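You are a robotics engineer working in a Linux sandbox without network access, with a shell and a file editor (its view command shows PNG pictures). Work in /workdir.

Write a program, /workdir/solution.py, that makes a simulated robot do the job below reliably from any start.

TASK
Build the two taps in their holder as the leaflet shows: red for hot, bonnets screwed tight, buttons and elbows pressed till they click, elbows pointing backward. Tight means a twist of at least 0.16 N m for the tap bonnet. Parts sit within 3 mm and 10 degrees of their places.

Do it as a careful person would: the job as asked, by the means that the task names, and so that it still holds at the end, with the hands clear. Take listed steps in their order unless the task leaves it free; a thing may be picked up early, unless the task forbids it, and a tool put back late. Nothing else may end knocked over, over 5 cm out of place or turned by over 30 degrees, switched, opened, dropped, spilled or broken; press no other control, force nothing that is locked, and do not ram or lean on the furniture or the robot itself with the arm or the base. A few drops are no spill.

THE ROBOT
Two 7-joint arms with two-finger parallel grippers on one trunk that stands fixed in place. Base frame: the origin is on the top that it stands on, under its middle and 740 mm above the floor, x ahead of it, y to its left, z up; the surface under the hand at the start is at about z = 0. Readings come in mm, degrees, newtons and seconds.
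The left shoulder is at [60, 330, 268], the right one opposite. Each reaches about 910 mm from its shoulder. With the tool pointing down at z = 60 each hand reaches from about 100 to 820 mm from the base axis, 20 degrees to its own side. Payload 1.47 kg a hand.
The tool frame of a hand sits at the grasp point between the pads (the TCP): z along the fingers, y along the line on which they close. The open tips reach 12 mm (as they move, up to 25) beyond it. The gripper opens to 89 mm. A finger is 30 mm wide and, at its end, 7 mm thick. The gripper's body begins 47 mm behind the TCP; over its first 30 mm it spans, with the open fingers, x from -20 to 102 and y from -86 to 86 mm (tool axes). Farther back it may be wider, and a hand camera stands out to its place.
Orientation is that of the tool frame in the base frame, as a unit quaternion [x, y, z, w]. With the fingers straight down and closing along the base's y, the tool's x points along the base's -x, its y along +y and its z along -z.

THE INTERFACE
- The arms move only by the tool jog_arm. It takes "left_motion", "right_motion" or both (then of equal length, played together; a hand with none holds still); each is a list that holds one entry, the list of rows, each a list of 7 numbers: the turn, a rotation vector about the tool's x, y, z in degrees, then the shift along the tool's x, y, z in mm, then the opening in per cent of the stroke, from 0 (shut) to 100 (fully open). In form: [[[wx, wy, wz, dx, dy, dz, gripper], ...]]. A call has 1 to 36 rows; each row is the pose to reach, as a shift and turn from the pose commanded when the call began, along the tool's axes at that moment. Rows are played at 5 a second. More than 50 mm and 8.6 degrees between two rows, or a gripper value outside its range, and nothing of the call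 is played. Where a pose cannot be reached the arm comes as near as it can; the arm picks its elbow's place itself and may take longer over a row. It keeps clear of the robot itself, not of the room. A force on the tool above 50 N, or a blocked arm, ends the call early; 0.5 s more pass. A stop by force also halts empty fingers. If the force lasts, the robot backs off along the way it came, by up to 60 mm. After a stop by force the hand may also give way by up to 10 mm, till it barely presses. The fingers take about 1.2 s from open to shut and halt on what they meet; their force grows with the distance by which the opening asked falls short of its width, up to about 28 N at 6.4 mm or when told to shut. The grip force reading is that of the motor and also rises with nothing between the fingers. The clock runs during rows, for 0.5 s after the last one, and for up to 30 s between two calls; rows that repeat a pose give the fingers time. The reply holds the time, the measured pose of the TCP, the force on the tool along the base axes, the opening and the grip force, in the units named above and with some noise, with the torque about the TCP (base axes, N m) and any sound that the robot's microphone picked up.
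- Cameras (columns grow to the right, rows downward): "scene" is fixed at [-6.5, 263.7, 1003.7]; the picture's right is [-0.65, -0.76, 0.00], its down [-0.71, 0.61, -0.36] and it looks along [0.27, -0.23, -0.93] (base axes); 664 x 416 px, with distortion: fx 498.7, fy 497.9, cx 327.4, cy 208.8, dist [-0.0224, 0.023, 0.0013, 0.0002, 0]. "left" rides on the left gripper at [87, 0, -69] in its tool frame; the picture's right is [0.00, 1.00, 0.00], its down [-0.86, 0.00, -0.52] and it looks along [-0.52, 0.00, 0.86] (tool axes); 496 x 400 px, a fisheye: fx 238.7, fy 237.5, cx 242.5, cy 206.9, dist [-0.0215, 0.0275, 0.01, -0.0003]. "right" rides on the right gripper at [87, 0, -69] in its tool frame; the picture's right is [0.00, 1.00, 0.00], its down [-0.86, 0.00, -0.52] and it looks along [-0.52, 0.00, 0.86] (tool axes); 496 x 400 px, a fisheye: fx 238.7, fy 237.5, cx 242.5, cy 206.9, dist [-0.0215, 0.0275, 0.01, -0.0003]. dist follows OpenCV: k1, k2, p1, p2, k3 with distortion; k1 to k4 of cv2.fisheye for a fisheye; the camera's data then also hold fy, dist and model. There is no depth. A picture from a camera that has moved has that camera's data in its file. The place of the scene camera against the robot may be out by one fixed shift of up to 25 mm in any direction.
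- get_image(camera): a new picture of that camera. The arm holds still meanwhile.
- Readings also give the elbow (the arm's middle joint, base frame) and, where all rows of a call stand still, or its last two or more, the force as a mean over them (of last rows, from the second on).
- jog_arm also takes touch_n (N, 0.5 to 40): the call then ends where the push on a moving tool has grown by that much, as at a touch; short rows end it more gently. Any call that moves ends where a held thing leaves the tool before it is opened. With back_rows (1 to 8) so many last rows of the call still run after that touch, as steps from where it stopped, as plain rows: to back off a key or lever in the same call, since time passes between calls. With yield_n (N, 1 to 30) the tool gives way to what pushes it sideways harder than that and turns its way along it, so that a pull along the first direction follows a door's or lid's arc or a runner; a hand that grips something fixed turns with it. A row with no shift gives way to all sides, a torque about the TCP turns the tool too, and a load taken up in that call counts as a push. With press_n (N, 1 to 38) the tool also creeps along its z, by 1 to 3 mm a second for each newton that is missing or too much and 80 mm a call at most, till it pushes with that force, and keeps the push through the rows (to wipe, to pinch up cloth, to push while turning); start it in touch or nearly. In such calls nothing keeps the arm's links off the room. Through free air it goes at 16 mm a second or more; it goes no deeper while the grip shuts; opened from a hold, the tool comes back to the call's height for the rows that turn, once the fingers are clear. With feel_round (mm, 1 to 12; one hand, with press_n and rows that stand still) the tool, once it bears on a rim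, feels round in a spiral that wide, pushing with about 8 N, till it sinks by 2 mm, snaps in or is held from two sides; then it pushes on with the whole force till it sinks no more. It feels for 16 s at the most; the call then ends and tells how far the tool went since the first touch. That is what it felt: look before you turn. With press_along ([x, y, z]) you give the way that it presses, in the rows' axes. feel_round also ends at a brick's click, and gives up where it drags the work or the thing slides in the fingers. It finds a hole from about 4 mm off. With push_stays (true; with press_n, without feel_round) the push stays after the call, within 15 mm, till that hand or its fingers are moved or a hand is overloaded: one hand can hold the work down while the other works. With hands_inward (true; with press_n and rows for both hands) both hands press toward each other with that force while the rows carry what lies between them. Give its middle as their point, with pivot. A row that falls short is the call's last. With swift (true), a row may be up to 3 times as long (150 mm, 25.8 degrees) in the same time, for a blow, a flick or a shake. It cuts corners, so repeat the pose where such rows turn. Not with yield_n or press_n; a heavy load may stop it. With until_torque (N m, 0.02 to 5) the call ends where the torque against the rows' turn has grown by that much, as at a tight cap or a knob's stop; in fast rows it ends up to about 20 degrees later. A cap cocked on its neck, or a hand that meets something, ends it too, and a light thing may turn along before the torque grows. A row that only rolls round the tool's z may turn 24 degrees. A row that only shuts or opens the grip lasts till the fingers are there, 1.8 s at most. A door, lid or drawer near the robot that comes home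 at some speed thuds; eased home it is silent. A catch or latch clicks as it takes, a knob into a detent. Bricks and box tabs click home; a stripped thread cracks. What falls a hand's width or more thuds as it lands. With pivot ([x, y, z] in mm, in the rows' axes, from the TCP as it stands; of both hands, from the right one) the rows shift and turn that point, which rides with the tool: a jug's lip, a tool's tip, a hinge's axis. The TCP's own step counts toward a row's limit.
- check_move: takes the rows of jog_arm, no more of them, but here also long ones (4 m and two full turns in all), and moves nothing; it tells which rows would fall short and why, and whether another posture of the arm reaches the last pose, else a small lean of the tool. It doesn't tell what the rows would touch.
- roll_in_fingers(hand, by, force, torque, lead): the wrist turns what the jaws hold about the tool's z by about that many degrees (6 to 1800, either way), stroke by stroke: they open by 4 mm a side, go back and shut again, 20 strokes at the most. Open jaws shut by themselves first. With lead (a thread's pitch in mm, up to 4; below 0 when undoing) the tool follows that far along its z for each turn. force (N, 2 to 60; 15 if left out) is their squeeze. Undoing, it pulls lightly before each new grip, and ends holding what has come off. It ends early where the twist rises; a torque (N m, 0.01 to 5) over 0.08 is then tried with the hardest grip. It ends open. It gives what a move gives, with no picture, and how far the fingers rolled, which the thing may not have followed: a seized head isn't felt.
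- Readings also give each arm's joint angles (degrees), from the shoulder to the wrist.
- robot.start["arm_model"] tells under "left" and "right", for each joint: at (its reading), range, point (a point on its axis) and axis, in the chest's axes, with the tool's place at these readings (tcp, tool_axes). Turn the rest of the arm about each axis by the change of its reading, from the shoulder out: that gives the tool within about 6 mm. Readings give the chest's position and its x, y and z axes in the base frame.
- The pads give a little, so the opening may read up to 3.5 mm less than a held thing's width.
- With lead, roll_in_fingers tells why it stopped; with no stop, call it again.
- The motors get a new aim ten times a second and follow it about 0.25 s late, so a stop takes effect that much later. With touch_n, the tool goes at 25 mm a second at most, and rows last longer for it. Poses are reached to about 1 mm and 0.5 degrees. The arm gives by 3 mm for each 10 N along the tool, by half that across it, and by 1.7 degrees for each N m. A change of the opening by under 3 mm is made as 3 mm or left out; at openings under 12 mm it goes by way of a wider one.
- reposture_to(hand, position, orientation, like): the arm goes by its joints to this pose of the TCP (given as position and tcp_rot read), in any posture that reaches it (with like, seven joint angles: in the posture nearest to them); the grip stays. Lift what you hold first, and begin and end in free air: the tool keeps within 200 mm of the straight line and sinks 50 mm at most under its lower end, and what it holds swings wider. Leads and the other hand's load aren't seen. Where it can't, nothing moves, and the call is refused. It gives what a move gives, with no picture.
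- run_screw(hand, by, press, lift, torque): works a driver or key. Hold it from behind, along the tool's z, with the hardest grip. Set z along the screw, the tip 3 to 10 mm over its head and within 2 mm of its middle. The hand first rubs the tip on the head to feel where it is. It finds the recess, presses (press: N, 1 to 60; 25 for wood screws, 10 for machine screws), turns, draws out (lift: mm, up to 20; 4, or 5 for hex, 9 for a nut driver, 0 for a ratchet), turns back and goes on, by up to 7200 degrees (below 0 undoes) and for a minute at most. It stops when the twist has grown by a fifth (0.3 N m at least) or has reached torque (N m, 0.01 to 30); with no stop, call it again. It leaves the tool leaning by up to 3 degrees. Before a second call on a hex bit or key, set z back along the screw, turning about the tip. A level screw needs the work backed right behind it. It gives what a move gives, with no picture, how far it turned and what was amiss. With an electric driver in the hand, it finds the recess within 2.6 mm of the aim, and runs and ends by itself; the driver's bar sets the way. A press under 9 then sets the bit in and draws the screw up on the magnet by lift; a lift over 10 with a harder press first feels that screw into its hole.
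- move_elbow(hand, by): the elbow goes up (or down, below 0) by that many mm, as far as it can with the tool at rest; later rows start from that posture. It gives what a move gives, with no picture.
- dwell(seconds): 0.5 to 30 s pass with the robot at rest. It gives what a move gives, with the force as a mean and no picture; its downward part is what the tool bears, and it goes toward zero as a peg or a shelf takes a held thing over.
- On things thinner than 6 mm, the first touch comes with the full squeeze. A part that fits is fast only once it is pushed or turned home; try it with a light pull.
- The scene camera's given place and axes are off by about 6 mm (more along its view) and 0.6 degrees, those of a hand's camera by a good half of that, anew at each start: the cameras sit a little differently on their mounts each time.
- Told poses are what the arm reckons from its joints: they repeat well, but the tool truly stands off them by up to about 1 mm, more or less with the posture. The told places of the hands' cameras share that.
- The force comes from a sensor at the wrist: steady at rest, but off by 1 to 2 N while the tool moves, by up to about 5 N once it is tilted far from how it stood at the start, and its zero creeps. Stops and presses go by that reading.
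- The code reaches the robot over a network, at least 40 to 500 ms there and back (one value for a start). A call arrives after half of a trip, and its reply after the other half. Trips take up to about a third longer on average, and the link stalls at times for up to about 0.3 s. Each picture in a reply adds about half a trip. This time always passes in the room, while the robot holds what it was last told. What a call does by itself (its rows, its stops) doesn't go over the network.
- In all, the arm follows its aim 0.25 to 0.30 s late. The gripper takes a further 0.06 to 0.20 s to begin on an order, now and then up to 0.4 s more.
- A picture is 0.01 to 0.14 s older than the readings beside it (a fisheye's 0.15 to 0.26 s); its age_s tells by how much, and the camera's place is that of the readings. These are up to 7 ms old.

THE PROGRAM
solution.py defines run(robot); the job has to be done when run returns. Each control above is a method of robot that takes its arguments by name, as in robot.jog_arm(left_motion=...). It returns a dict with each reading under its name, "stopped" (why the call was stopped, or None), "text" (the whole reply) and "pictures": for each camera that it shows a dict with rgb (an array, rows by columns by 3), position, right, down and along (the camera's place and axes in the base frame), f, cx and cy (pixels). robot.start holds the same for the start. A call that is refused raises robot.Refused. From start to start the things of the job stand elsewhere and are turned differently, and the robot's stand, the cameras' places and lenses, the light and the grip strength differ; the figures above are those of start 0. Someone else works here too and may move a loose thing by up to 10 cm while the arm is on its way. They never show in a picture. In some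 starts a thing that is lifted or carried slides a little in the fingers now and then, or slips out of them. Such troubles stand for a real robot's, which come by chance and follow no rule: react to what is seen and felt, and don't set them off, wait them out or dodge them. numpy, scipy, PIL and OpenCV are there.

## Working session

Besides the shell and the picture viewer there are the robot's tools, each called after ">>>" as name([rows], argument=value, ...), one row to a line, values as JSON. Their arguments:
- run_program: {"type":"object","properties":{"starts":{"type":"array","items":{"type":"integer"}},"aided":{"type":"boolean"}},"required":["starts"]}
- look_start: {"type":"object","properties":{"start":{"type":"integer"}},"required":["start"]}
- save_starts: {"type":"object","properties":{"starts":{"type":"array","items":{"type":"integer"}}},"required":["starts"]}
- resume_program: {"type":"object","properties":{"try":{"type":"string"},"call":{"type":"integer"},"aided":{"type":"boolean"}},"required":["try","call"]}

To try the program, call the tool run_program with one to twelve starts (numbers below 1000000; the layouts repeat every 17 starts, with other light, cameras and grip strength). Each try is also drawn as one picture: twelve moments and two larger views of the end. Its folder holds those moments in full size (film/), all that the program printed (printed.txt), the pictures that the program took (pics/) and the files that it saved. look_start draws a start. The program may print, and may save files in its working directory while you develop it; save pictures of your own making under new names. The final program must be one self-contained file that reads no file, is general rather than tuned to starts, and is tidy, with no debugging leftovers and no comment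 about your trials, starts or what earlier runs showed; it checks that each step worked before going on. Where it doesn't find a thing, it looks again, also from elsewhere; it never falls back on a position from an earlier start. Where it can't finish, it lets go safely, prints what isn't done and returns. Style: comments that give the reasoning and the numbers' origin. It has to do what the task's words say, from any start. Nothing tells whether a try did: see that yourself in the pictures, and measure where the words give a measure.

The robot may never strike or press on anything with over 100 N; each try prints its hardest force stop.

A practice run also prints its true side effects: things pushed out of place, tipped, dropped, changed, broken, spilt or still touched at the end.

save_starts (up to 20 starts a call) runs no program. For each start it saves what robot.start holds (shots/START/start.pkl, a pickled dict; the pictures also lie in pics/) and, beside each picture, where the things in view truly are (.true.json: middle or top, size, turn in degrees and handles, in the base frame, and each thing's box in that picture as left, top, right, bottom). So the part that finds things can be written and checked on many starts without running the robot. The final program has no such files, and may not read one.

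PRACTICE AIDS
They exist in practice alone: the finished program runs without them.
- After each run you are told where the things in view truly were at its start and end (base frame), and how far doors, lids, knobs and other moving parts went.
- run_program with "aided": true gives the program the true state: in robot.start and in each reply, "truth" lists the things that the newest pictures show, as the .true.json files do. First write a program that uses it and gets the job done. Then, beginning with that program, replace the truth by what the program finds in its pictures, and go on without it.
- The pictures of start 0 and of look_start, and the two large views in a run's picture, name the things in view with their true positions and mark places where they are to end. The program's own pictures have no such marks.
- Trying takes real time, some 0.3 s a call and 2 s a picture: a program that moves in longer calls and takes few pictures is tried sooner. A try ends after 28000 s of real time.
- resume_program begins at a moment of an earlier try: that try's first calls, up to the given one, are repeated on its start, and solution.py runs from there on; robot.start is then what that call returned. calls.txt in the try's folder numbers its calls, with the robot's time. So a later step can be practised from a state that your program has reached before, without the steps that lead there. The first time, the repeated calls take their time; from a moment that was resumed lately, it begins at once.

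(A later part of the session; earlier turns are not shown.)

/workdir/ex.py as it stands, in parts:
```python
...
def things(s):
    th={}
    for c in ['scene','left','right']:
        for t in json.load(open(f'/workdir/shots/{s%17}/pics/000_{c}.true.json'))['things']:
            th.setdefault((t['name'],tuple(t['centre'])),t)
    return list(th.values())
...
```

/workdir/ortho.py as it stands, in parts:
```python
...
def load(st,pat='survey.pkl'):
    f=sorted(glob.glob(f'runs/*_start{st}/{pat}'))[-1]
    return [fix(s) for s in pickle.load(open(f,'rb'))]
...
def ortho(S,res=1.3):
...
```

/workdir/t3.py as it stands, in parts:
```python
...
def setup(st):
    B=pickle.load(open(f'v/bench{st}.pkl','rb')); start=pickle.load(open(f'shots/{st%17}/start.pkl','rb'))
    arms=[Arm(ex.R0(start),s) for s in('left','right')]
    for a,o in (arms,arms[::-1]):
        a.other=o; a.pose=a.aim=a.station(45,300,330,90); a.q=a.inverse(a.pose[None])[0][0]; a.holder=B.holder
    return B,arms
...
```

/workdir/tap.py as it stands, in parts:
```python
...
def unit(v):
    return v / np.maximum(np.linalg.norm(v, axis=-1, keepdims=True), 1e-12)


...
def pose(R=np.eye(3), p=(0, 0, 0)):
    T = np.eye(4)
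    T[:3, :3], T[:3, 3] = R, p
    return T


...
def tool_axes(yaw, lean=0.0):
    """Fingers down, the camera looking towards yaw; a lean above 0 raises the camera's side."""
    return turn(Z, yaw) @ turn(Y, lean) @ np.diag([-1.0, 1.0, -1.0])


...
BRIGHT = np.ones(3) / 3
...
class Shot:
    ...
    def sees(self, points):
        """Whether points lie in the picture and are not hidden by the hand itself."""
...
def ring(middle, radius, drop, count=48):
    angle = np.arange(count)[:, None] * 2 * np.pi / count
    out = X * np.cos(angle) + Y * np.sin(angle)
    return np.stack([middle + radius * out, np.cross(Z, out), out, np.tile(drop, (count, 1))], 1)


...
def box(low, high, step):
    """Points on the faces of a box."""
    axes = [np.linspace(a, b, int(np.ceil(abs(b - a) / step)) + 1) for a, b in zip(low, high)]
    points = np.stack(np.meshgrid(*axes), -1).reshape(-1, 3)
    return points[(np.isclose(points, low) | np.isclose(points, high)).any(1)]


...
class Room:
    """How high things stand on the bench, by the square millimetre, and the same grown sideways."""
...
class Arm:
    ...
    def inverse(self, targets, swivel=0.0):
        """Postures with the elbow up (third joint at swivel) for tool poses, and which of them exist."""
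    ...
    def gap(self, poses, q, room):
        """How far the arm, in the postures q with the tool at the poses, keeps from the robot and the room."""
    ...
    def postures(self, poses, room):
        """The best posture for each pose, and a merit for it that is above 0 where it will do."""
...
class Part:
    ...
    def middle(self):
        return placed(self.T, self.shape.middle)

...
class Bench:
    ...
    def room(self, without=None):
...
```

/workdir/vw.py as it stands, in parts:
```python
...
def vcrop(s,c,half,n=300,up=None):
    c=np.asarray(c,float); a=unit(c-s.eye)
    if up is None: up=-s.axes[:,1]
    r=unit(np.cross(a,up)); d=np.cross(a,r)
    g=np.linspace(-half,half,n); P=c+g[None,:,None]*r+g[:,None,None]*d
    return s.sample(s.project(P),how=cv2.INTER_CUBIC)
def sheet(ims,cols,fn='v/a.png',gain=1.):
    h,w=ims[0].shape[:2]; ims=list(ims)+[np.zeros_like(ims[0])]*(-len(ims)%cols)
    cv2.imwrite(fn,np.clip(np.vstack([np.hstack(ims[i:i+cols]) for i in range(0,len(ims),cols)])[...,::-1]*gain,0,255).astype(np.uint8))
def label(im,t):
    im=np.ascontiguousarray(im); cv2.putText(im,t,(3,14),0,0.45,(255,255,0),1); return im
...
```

View /workdir/start0/pics/000_scene.png

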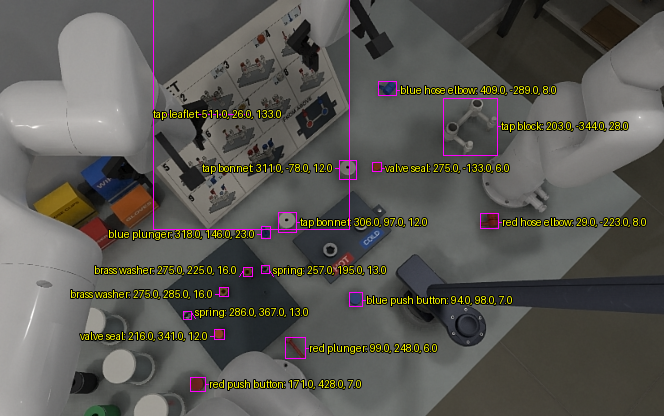

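```bash
cd /workdir && time python3 t3.py 102 103 104 105 106 107 108 109 110 > v/t3a.txt 2>&1 & cd /workdir && time python3 t3.py 111 112 113 114 115 116 117 118 > v/t3b.txt 2>&1; wait; cat /workdir/v/t3a.txt /workdir/v/t3b.txt
```

```text
102 7s seal l w3.0+1.0 lean-30/-30 x13 z24 rel62 o14 | FAIL plunger [110. 248.   7.] up-0.1 | butt l w2.7+1.6 lean50/50 x-12 z23 rel89 o14 | elbo r w3.8+1.3 lean40/-50 x-9 z22 rel51 o14 spin150 | elbo r w3.8+1.2 lean40/-50 x-9 z22 rel51 o14 spin60
103 5s seal l w2.8+1.2 lean0/0 x-13 z27 rel59 o14 | FAIL elbow [ 419. -203.   10.] up0.0 | FAIL elbow [ 207. -310.   10.] up0.0
104 7s plun l w4.4+2.0 lean-40/-40 x0 z28 rel50 o14 | elbo r w4.0+1.3 lean50/-40 x-11 z20 rel52 o14 spin150 | FAIL elbow [409. -18.  10.] up0.0
105 6s seal l w3.0+1.0 lean-30/-30 x13 z24 rel63 o14 | elbo r w3.8+0.8 lean40/-50 x-9 z22 rel52 o14 spin60 | elbo r w4.1+1.2 lean60/-30 x-12 z20 rel52 o14 spin105
106 12s bloc r w4.5+1.8 lean-30/-30 x1 z20 rel10 o14 | seal l w3.0+1.0 lean-30/-30 x13 z24 rel63 o14 | plun l w4.5+2.0 lean-20/-20 x7 z29 rel50 o8 | spri l w3.6+0.9 lean40/40 x-12 z22 rel64 o14 | spri l w4.3+1.0 lean10/10 x0 z24 rel63 o14 | FAIL bonnet [76. 68. 12.] up-1.0 | butt l w3.9+2.0 lean-30/-30 x12 z22 rel89 o14 | butt l w3.9+2.0 lean-30/-30 x12 z22 rel89 o14 | FAIL elbow [392.  40.  10.] up0.0 | elbo r w4.0+1.2 lean50/-40 x-11 z20 rel51 o14 spin75
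107 7s spri l w2.9+1.1 lean40/40 x-12 z22 rel63 o14 | butt l w3.9+2.0 lean-30/-30 x12 z22 rel89 o14 | elbo l w4.1+1.2 lean60/-30 x-12 z20 rel51 o14 spin135 | FAIL elbow [408. -32.  10.] up0.0
108 8s bloc r w4.5+1.9 lean-30/-30 x1 z20 rel10 o14 | seal l w3.0+1.0 lean-30/-30 x13 z24 rel63 o14 | FAIL elbow [ 462. -220.   10.] up0.0 | FAIL elbow [ 360. -177.   10.] up0.0
109 8s spri l w3.8+1.0 lean-30/-30 x12 z22 rel63 o14 | bonn r w4.7+2.0 lean-20/-20 x0 z21 rel63 o14 | butt r w4.3+2.0 lean-10/-10 x0 z24 rel88 o14 | elbo l w3.8+1.2 lean40/-50 x-9 z20 rel51 o14 spin150 | elbo l w4.1+1.3 lean60/-30 x-12 z20 rel51 o14 spin60
110 5s FAIL plunger [384. 426.   7.] up-0.1 | elbo l w4.1+1.3 lean60/-30 x-12 z20 rel51 o14 spin90 | elbo l w4.0+1.3 lean50/-40 x-11 z20 rel51 o14 spin75
111 9s plun l w4.6+2.0 lean-30/-30 x0 z29 rel50 o14 | spri l w3.8+1.0 lean-30/-30 x12 z22 rel64 o14 | bonn r w4.7+2.0 lean-20/-20 x0 z21 rel64 o14 | elbo l w3.8+0.8 lean40/-50 x-9 z22 rel52 o14 spin60 | elbo r w2.9+0.0 lean-20/70 x8 z24 rel56 o14 spin45
112 11s bloc r w4.7+1.7 lean-20/-20 x0 z19 rel9 o14 | FAIL seal [176. 373.   9.] up0.0 | seal r w3.6+1.0 lean-10/-10 x0 z25 rel61 o14 | plun l w3.2+1.3 lean60/60 x0 z26 rel51 o14 | bonn r w4.7+2.0 lean-20/-20 x0 z21 rel63 o14 | butt l w3.9+2.0 lean-30/-30 x12 z22 rel88 o14 | butt r w3.2+1.6 lean60/60 x-11 z23 rel88 o14 | elbo l w3.8+1.2 lean40/-50 x-9 z22 rel51 o14 spin150 | elbo r w4.0+1.2 lean50/-40 x-11 z20 rel51 o14 spin60
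113 7s butt l w3.9+2.0 lean-30/-30 x12 z22 rel90 o14 | butt r w4.3+2.0 lean-10/-10 x0 z24 rel90 o14 | elbo l w3.3+0.4 lean-20/70 x9 z23 rel54 o14 spin165 | elbo l w4.1+1.3 lean60/-30 x-12 z20 rel52 o14 spin60
114 11s seal l w2.8+0.7 lean40/40 x-13 z24 rel62 o14 | plun l w4.6+2.0 lean-30/-30 x0 z29 rel49 o14 | plun l w4.6+1.8 lean30/30 x0 z29 rel49 o14 | spri l w3.8+1.0 lean-30/-30 x13 z23 rel62 o14 | butt l w4.3+2.0 lean-10/-10 x0 z24 rel88 o14 | butt r w3.7+1.7 lean40/40 x-12 z22 rel88 o14 | FAIL elbow [334. -46.  10.] up0.0 | FAIL elbow [416. -82.  10.] up0.0
115 10s bloc r w4.1+1.9 lean-40/-40 x8 z20 rel10 o14 | plun l w4.4+2.0 lean-40/-40 x0 z28 rel50 o14 | bonn r w4.7+2.0 lean-20/-20 x0 z21 rel64 o14 | butt l w3.9+2.0 lean-30/-30 x12 z22 rel89 o14 | elbo r w4.0+1.3 lean50/-40 x-11 z20 rel51 o14 spin150 | elbo r w4.1+1.3 lean60/-30 x-12 z20 rel51 o14 spin105
116 9s bloc r w4.1+2.0 lean-40/-40 x8 z20 rel10 o14 | plun l w4.6+2.0 lean-30/-30 x0 z29 rel50 o14 | bonn r w4.4+2.0 lean-30/-30 x3 z21 rel64 o14 | elbo r w4.1+1.3 lean60/-30 x-12 z20 rel52 o14 spin150 | elbo r w3.3+1.3 lean60/-30 x-12 z21 rel52 o14 spin105
117 8s FAIL seal [ 80. -18.   6.] up1.0 | plun l w4.6+1.9 lean-30/-30 x0 z29 rel50 o14 | spri r w3.6+0.9 lean40/40 x-12 z22 rel64 o14 | butt r w4.3+2.0 lean-10/-10 x0 z24 rel89 o14 | elbo r w4.1+1.3 lean60/-30 x-12 z20 rel52 o14 spin120 | elbo r w3.8+1.3 lean40/-50 x-9 z22 rel52 o14 spin60
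118 8s seal r w2.4+0.6 lean60/60 x-13 z24 rel63 o14 | spri l w3.3+1.1 lean40/40 x-9 z25 rel64 o14 | spri l w3.8+1.0 lean-30/-30 x12 z22 rel63 o14 | butt l w4.1+2.0 lean-20/-20 x13 z22 rel89 o14 | elbo r w4.1+1.3 lean60/-30 x-12 z20 rel51 o14 spin150 | elbo r w4.0+1.2 lean50/-40 x-11 z20 rel51 o14 spin75
real	1m5.369s
user	0m59.909s
sys	0m4.436s

real	1m13.640s
user	2m8.330s
sys	0m8.476s
```

```bash
cd /workdir && for d in runs/025_* runs/026_* runs/015_* runs/018_*; do echo $d $(stat -c '%w' $d | cut -c12-19) $(stat -c '%y' $d/calls.txt | cut -c12-19) $(wc -l < $d/calls.txt) $(ls $d/pics | grep -c png) $(tail -1 $d/calls.txt | cut -c1-80); done; df -h /workdir | tail -1; du -sh runs; cat solution.py
```

```text
runs/025_start102 15:24:35 00:00:00 186 53 186 295.8 s reposture_to
runs/025_start103 15:24:32 00:00:00 183 54 183 283.8 s reposture_to
runs/025_start104 15:24:53 00:00:00 182 54 182 282.3 s reposture_to
runs/025_start105 15:24:12 00:00:00 183 54 183 341.1 s reposture_to
runs/025_start106 15:24:29 00:00:00 181 53 181 280.7 s reposture_to
runs/025_start107 15:24:06 00:00:00 183 54 183 306.4 s reposture_to
runs/025_start108 15:24:34 00:00:00 182 54 182 277.0 s reposture_to
runs/025_start109 15:24:10 00:00:00 183 54 183 364.9 s reposture_to
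runs/025_start110 15:24:11 00:00:00 183 54 183 274.7 s reposture_to
runs/026_start111 15:29:34 00:00:00 195 52 195 286.6 s reposture_to
runs/026_start112 15:29:33 00:00:00 203 54 203 321.8 s reposture_to
runs/026_start113 15:29:54 00:00:00 203 54 203 355.3 s reposture_to
runs/026_start114 15:29:33 00:00:00 204 55 204 302.4 s reposture_to
runs/026_start115 15:29:54 00:00:00 201 54 201 374.4 s reposture_to
runs/026_start116 15:29:51 00:00:00 200 54 200 326.1 s reposture_to
runs/026_start117 15:29:50 00:00:00 180 47 180 318.3 s reposture_to
runs/026_start118 15:29:34 00:00:00 201 54 201 319.5 s reposture_to
runs/015_start25 14:42:26 00:00:00 313 49 313 464.9 s reposture_to
runs/018_start25 14:56:58 00:00:00 393 7 393 719.6 s get_image
/dev/vda        252G  2.7G   79G   4% /
1.2G	runs
import sys,pickle,time
sys.path.insert(0,'/workdir')
from tap import *
def run(robot):
    C=Cell(robot); t=time.process_time()
    C.survey()
    for s in C.shots+C.cal: s.rgb=s.rgb.astype(np.uint8); s.hsv=None; s.found={}
    pickle.dump(C.shots,open('survey.pkl','wb')); pickle.dump(C.cal,open('cal.pkl','wb')); pickle.dump({A.side:(A.mount,A.holder) for A in C.arms},open('arms.pkl','wb'))
    print('cpu',time.process_time()-t)
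```

```bash
cd /workdir && cat vw.py old.py t1.py ortho.py; cat shots/0/pics/000_scene.true.json | head -c 1500
```

```text
from tap import *
import pickle,glob,sys
def ld(f):
    s=pickle.load(open(f,'rb')); s.rgb=s.rgb.astype(np.float32); s.gauge(); return s
def vcrop(s,c,half,n=300,up=None):
    c=np.asarray(c,float); a=unit(c-s.eye)
    if up is None: up=-s.axes[:,1]
    r=unit(np.cross(a,up)); d=np.cross(a,r)
    g=np.linspace(-half,half,n); P=c+g[None,:,None]*r+g[:,None,None]*d
    return s.sample(s.project(P),how=cv2.INTER_CUBIC)
def sheet(ims,cols,fn='v/a.png',gain=1.):
    h,w=ims[0].shape[:2]; ims=list(ims)+[np.zeros_like(ims[0])]*(-len(ims)%cols)
    cv2.imwrite(fn,np.clip(np.vstack([np.hstack(ims[i:i+cols]) for i in range(0,len(ims),cols)])[...,::-1]*gain,0,255).astype(np.uint8))
def label(im,t):
    im=np.ascontiguousarray(im); cv2.putText(im,t,(3,14),0,0.45,(255,255,0),1); return im
if __name__=='__main__':
    fs=[f for a in sys.argv[2:] for f in sorted(glob.glob(a))]
    ims=[label(vcrop(s:=ld(f),placed(s.tool,np.array([0,0,30.])),float(sys.argv[1])),f.split('/')[-1][:-4]) for f in fs]
    sheet(ims,4,gain=1.4)
from tap import *
import pickle,vw
def old(f):
    m=pickle.load(open('mount2.pkl','rb')); out=[]
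    for name,side,pic,p,R,*_ in pickle.load(open(f,'rb')):
        class A: pass
        A.side=side; A.pose=pose(R,p); A.width=88.8; A.mount=np.r_[m[side][:6],0]
        s=Shot(pic,A); s.name=name; out.append(s)
    return out
def draw(s,parts,c,half,n=220,gain=1.5):
    c=np.asarray(c,float); im=np.ascontiguousarray(vw.vcrop(s,c,half,n))*gain
    a=unit(c-s.eye); r=unit(np.cross(a,-s.axes[:,1])); d=np.cross(a,r); D=np.linalg.norm(c-s.eye)
    for q in parts:
        e=q.edges(placed(np.linalg.inv(q.T),s.eye)); P=placed(q.T,e[:,0])-s.eye; P=P*(D/(P@a))[:,None]
        for u,v in zip(P@r,P@d): cv2.circle(im,(int(round((u+half)/(2*half)*(n-1))),int(round((v+half)/(2*half)*(n-1)))),1,(0,255,0),-1)
    return im
from tap import *
import ortho,vw,glob,time,sys,ex,pickle,os
class A:
    def __init__(s,y): s.foot=np.array([60,y,0.])
for st in map(int,sys.argv[1:]):
    S=ortho.load(st); H=ortho.holder(st); t0=time.time(); th=[t for t in ex.things(st) if not any(w in t['name'] for w in('leaflet','board','box'))]
    B=Bench([A(330),A(-330)]); B.holder=H
    P=pickle.load(open(f'v/cl{st}.pkl','rb'))
    import tap; tap.clutter_in=lambda S:P
    B.chart(S); found=B.loose; odd=sorted(B.specks,key=lambda q:-q.score)
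    pickle.dump(B,open(f'v/bench{st}.pkl','wb'))
    def near(q):
        p=q.middle; t=min(th,key=lambda t:np.linalg.norm(np.array(t['centre'][:2])-p[:2])); d=np.linalg.norm(np.array(t['centre'][:2])-p[:2])
        ok=q.kind in t['name'] and d<14 and (q.colour in t['name'] or q.colour not in SIDES)
        return ok,t,d
    line=[]; miss=[t for t in th]
    for q in found:
        ok,t,d=near(q); up=np.degrees(np.arccos(q.T[2,2].clip(-1,1)))
        if ok and t in miss: miss.remove(t)
        if not ok or abs(up-t['tilt'])>30: line.append(f"{'' if ok else 'FALSE '}{q.colour} {q.kind} s{q.score:.2f} tilt{up:.0f}/{t['tilt']} @{(q.middle-H[:3,3])[:2].round()}")
    print('start',st,'%.0fs'%(time.time()-t0),'' if B.board is not None else 'NO BOARD',len(B.rails),len(found),line,'MISS',[t['name'] for t in miss],'|',' '.join(f"{'S' if near(q)[0] else ''}{q.score:.2f}"+('' if near(q)[0] or q.score<.3 else '(%d,%d)'%tuple((q.middle)[:2])) for q in odd[:5]),len(odd))
from tap import *
import pickle,glob,sys
def fix(s):
    s.rgb=s.rgb.astype(np.float32); s.gauge(); return s
def load(st,pat='survey.pkl'):
    f=sorted(glob.glob(f'runs/*_start{st}/{pat}'))[-1]
    return [fix(s) for s in pickle.load(open(f,'rb'))]
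def holder(st):
    return pickle.load(open(sorted(glob.glob(f'runs/*_start{st}/arms.pkl'))[-1],'rb'))['right'][1]
def ortho(S,res=1.3):
    xs=np.arange(750,-100,-res); ys=np.arange(900,-900,-res)
    P=np.stack([*np.meshgrid(xs,ys,indexing='ij'),np.zeros((len(xs),len(ys)))+5],-1)
    best=np.zeros(P.shape[:2]); out=np.zeros(P.shape,np.float32)
    for s in S:
        uv=s.project(P); d=P-s.eye; q=-d[...,2]/np.linalg.norm(d,axis=-1)**2
        ok=(uv[...,0]>5)&(uv[...,0]<490)&(uv[...,1]>3)&(uv[...,1]<np.where(abs(uv[...,0]-245)<50,235,290))&(np.linalg.norm(uv-s.middle,axis=-1)<265)
        m=ok&(q>best); out[m]=s.sample(uv)[m]; best[m]=q[m]
    return np.clip(out[...,::-1]*1.2,0,255).astype(np.uint8)
if __name__=='__main__':
    cv2.imwrite('v/a.png',np.vstack([ortho(load(int(a))) for a in sys.argv[1:]]))
{"time_s": 0.0, "things": [{"name": "tap block", "centre": [203.0, -344.0, 28.0], "size": [113.0, 74.0, 56.0], "yaw": 94.0, "tilt": 0, "foot_top_z": [0.0, 56.0], "box": [443, 98, 497, 155]}, {"name": "valve seal", "centre": [216.0, 341.0, 12.0], "size": [18.0, 18.0, 12.0], "yaw": 96.0, "tilt": 0, "foot_top_z": [6.0, 18.0], "box": [214, 329, 224, 339]}, {"name": "red plunger", "centre": [99.0, 248.0, 6.0], "size": [17.0, 17.0, 46.0], "yaw": -95.0, "tilt": 98, "foot_top_z": [-9.0, 21.0], "box": [285, 337, 305, 358]}, {"name": "spring", "centre": [286.0, 367.0, 13.0], "size": [13.0, 13.0, 14.0], "yaw": 94.0, "tilt": 0, "foot_top_z": [6.0, 20.0], "box": [183, 311, 191, 319]}, {"name": "brass washer", "centre": [275.0, 285.0, 16.0], "size": [18.0, 18.0, 5.0], "yaw": -90.0, "tilt": 0, "foot_top_z": [13.0, 18.0], "box": [219, 287, 228, 296]}, {"name": "valve seal", "centre": [275.0, -133.0, 6.0], "size": [18.0, 18.0, 12.0], "yaw": 34.0, "tilt": 0, "foot_top_z": [0.0, 12.0], "box":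 [372, 162, 381, 171]}, {"name": "blue plunger", "centre": [318.0, 146.0, 23.0], "size": [17.0, 17.0, 46.0], "yaw": 180.0, "tilt": 0, "foot_top_z": [0.0, 46.0], "box": [261, 226, 270, 238]}, {"name": "spring", "centre": [257.0, 195.0, 13.0], "size": [13.0, 13.0, 14.0], "yaw": 178.0, "tilt": 0, "foot_top_z": [6.0, 20.0], "box": [261, 265, 269, 273]}, {"name": "brass washer", "centre": [275.0, 225.0, 16.0], "size": [18.0, 18.0, 5.0], "yaw": -90.0, "tilt": 0, "foot_top_z": [13.0, 18.0], "box": [243, 267, 252, 
```

```bash
cd /workdir && ls runs/026_start117/pics | head -8; cat runs/026_start117/pics/$(ls runs/026_start117/pics | grep json | sed -n 5p); head -5 runs/026_start117/calls.txt; python3 - <<'E'
import ortho,vw,ex
from tap import *
print([ (t['name'],t['centre']) for t in ex.things(117) if np.hypot(*t['centre'][:2])<170])
ims=[]
for st,c in((117,(60,-10,40)),(106,(60,40,40))):
    S=ortho.load(st); c=np.array(c,float)
    V=sorted([s for s in S if s.sees(c[None]).all()],key=lambda s:np.linalg.norm(s.eye-c))[:4]
    ims+=[vw.label(vw.vcrop(s,c,110,330),str(s.eye.round())) for s in V]
vw.sheet(ims,4,gain=1.8)
E
```

```text
000_left.json
000_left.png
000_right.json
000_right.png
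000_scene.json
000_scene.png
008_left.json
008_left.png
{"position": [307.6, 17.2, 279.5], "right": [-0.7746, 0.6324, 0.0013], "down": [0.5429, 0.664, 0.5141], "along": [0.3242, 0.3989, -0.8578], "f": 238.7, "cx": 242.5, "cy": 206.9, "fy": 237.5, "dist": [-0.0215, 0.0275, 0.01, -0.0003], "model": "fisheye", "age_s": 0.202}1 2.8 s reposture_to
2 8.2 s reposture_to
3 16.0 s jog_arm
4 17.9 s reposture_to
5 19.2 s dwell
[('valve seal', [165.0, -31.0, 6.0]), ('blue push button', [166.0, 20.0, 7.0])]
```

View /workdir/v/a.png

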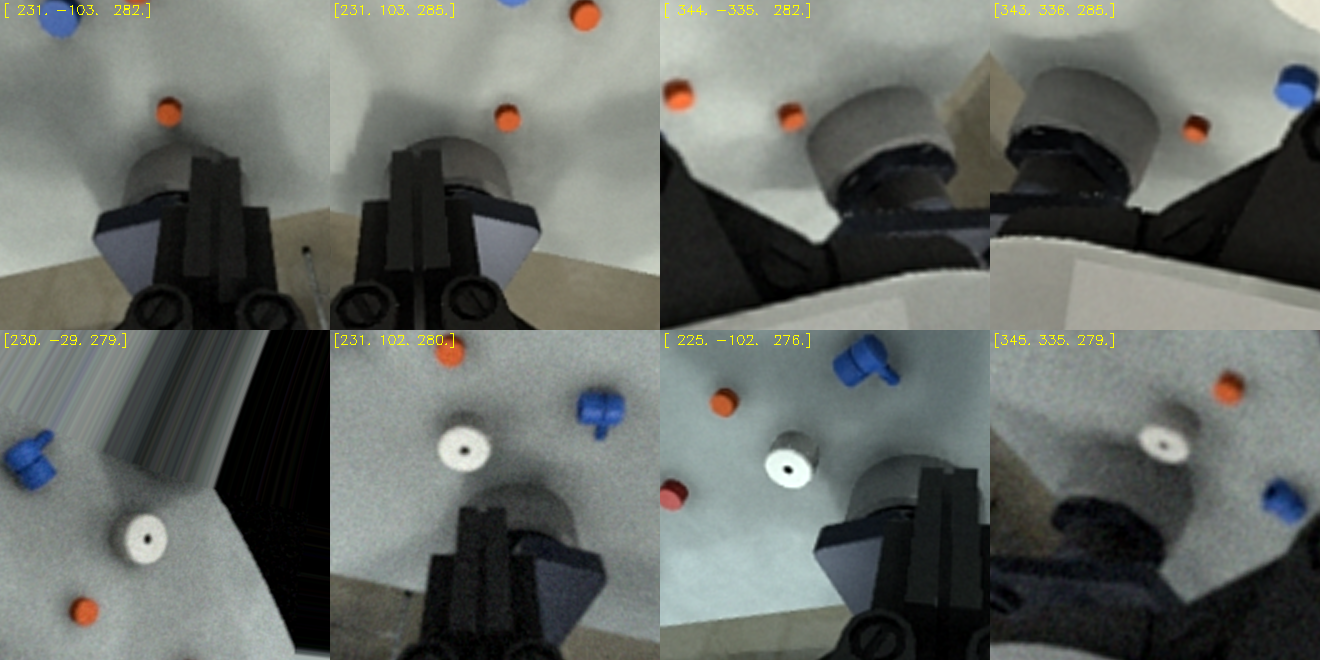

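```bash
cd /workdir && python3 - <<'E'
import ortho,vw,ex
from tap import *
def over(s,c,half,P,n=420):
    im=np.ascontiguousarray(vw.vcrop(s,c,half,n))*2.2
    a=unit(c-s.eye); r=unit(np.cross(a,-s.axes[:,1])); d=np.cross(a,r); D=np.linalg.norm(c-s.eye)
    Q=P-s.eye; Q=Q*(D/(Q@a))[:,None]
    for u,v in zip(Q@r,Q@d): cv2.circle(im,(int(round((u+half)/(2*half)*(n-1))),int(round((v+half)/(2*half)*(n-1)))),1,(0,255,0),-1)
    return vw.label(im,str(s.eye.round()))
P=np.concatenate([ring(np.array([0,0,0.]),50,BRIGHT)[:,0],ring(np.array([0,0,45.]),50,BRIGHT)[:,0],box((0,-35,125),(75,35,125),5)[[True]*0 or slice(None)]])
P=P[(P[:,2]<100)|(np.abs(P[:,1])>34)|(P[:,0]>74)]
ims=[]
for st in (117,111):
    S=ortho.load(st); c=np.array((30,0,70.))
    V=sorted([s for s in S if s.sees(np.array([(75,0,125.),(75,35,125),(75,-35,125),(0,0,125)])).sum()>=3],key=lambda s:np.linalg.norm(s.eye-c))
    print(len(V))
    ims+=[over(s,c,110,P) for s in V[:6:2]]
vw.sheet(ims,3)
E
```

```text
1
2
```

View /workdir/v/a.png

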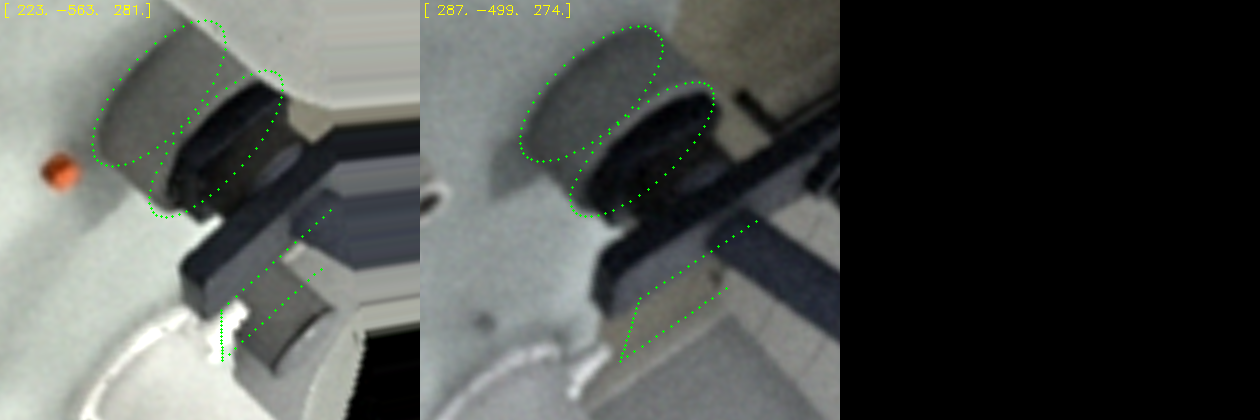

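```bash
cd /workdir && cat > t4.py <<'E'
import ortho,vw,ex,sys
from tap import *
def over(s,c,half,P,n=320):
    im=np.ascontiguousarray(vw.vcrop(s,c,half,n))*2.4
    a=unit(c-s.eye); r=unit(np.cross(a,-s.axes[:,1])); d=np.cross(a,r); D=np.linalg.norm(c-s.eye)
    Q=P-s.eye; Q=Q*(D/(Q@a))[:,None]
    for u,v in zip(Q@r,Q@d): cv2.circle(im,(int(round((u+half)/(2*half)*(n-1))),int(round((v+half)/(2*half)*(n-1)))),1,(0,255,0),-1)
    return vw.label(im,str(s.eye.round()))
if __name__=='__main__':
  x,y,z=map(float,sys.argv[1:4])
  P=box((-30,-y,z),(x,y,z),6); P=P[(np.abs(P[:,1])>y-1)|(P[:,0]>x-1)]
  ims=[]
  for st in (117,111):
    S=ortho.load(st); c=np.array((30,0,80.))
    V=sorted([s for s in S if s.sees(np.array([(55,0,95.),(55,35,95),(55,-35,95),(0,0,95)])).sum()>=1],key=lambda s:np.linalg.norm(s.eye-c))
    ims+=[over(s,c,90,P) for s in (V[:3]+V[-1:])]
  vw.sheet(ims,4)
E
python3 t4.py 60 42 100
```

```text
(no output)
```

View /workdir/v/a.png

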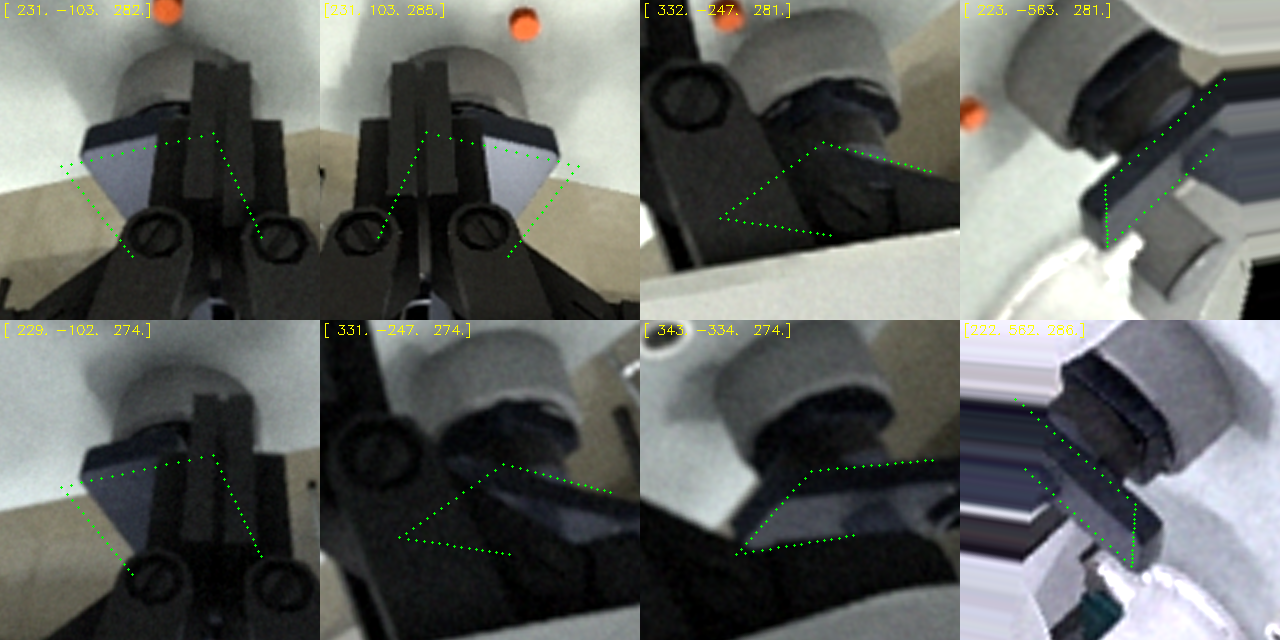

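```bash
cd /workdir && python3 - <<'E'
import t3
from tap import *
np.set_printoptions(precision=1,suppress=True,linewidth=170)
B,arms=t3.setup(102); A=arms[0]; room=B.room()
print(A.limits.T)
for far in (110,130,156,180,210):
    P=np.array([pose(tool_axes(yaw),A.foot+(far,0,40)) for yaw in range(0,360,45)])
    q,ex=A.inverse(P); 
    print(far,ex.astype(int),q[2],A.gap(P,q,Room(B.fixed)),A.postures(P,Room(B.fixed))[1])
for st in (102,105,106,108,114):
    B,arms=t3.setup(st)
    print(st,[(p.middle.round(),[round(np.linalg.norm((p.middle-a.foot)[:2])) for a in arms]) for p in B.loose if p.kind=='seal'])
E
```

```text
[[-175. -116. -175.   -3. -175.  -95. -175.]
 [ 175.  118.  175.  181.  175.  178.  175.]]
110 [0 0 0 0 0 0 0 0] [  -0.  -126.4    0.   202.9   -0.   105.6  -90. ] [-52.1 -40.6 -40.6 -40.6 -40.6 -40.6 -40.6 -40.6] [-inf -inf -inf -inf -inf -inf -inf -inf]
130 [0 0 0 0 0 0 0 0] [ -0.  -96.3   0.  199.3  -0.   77.1 -90. ] [-36.8 -36.8 -36.8 -36.8 -36.8 -36.8 -36.8 -36.8] [-inf -inf -inf -inf -inf -inf -inf -inf]
156 [0 0 0 0 0 0 0 0] [ -0.  -58.2   0.  191.9  -0.   46.3 -90. ] [-12. -12. -12. -12. -12. -12. -12. -12.] [-inf -inf -inf -inf -inf -inf -inf -inf]
180 [0 0 0 0 0 0 0 0] [ -0.  -42.3   0.  186.7  -0.   35.6 -90. ] [11.6 11.6 11.6 11.7 11.6 11.6 11.6 11.6] [-inf -inf -inf -inf -inf -inf -inf -inf]
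210 [0 0 0 0 0 0 0 0] [  0.  -29.8   0.  180.8  -0.   29.1 -90. ] [41.3 41.3 41.3 41.3 41.3 41.3 41.3 41.2] [-0. -0. -0. -0. -0. -0. -0. -0.]
102 [(array([216., 341.,  12.]), [157, 689]), (array([ 276., -132.,    6.]), [510, 293])]
105 [(array([160., 311.,   6.]), [102, 649]), (array([426.,  47.,   6.]), [462, 525])]
106 [(array([ 60., 432.,   6.]), [102, 762]), (array([131.,  93.,   6.]), [247, 429])]
108 [(array([127., 168.,   6.]), [175, 503]), (array([ 460., -113.,    6.]), [597, 455])]
114 [(array([184., 369.,   6.]), [129, 709]), (array([363., 227.,  12.]), [320, 634])]
```

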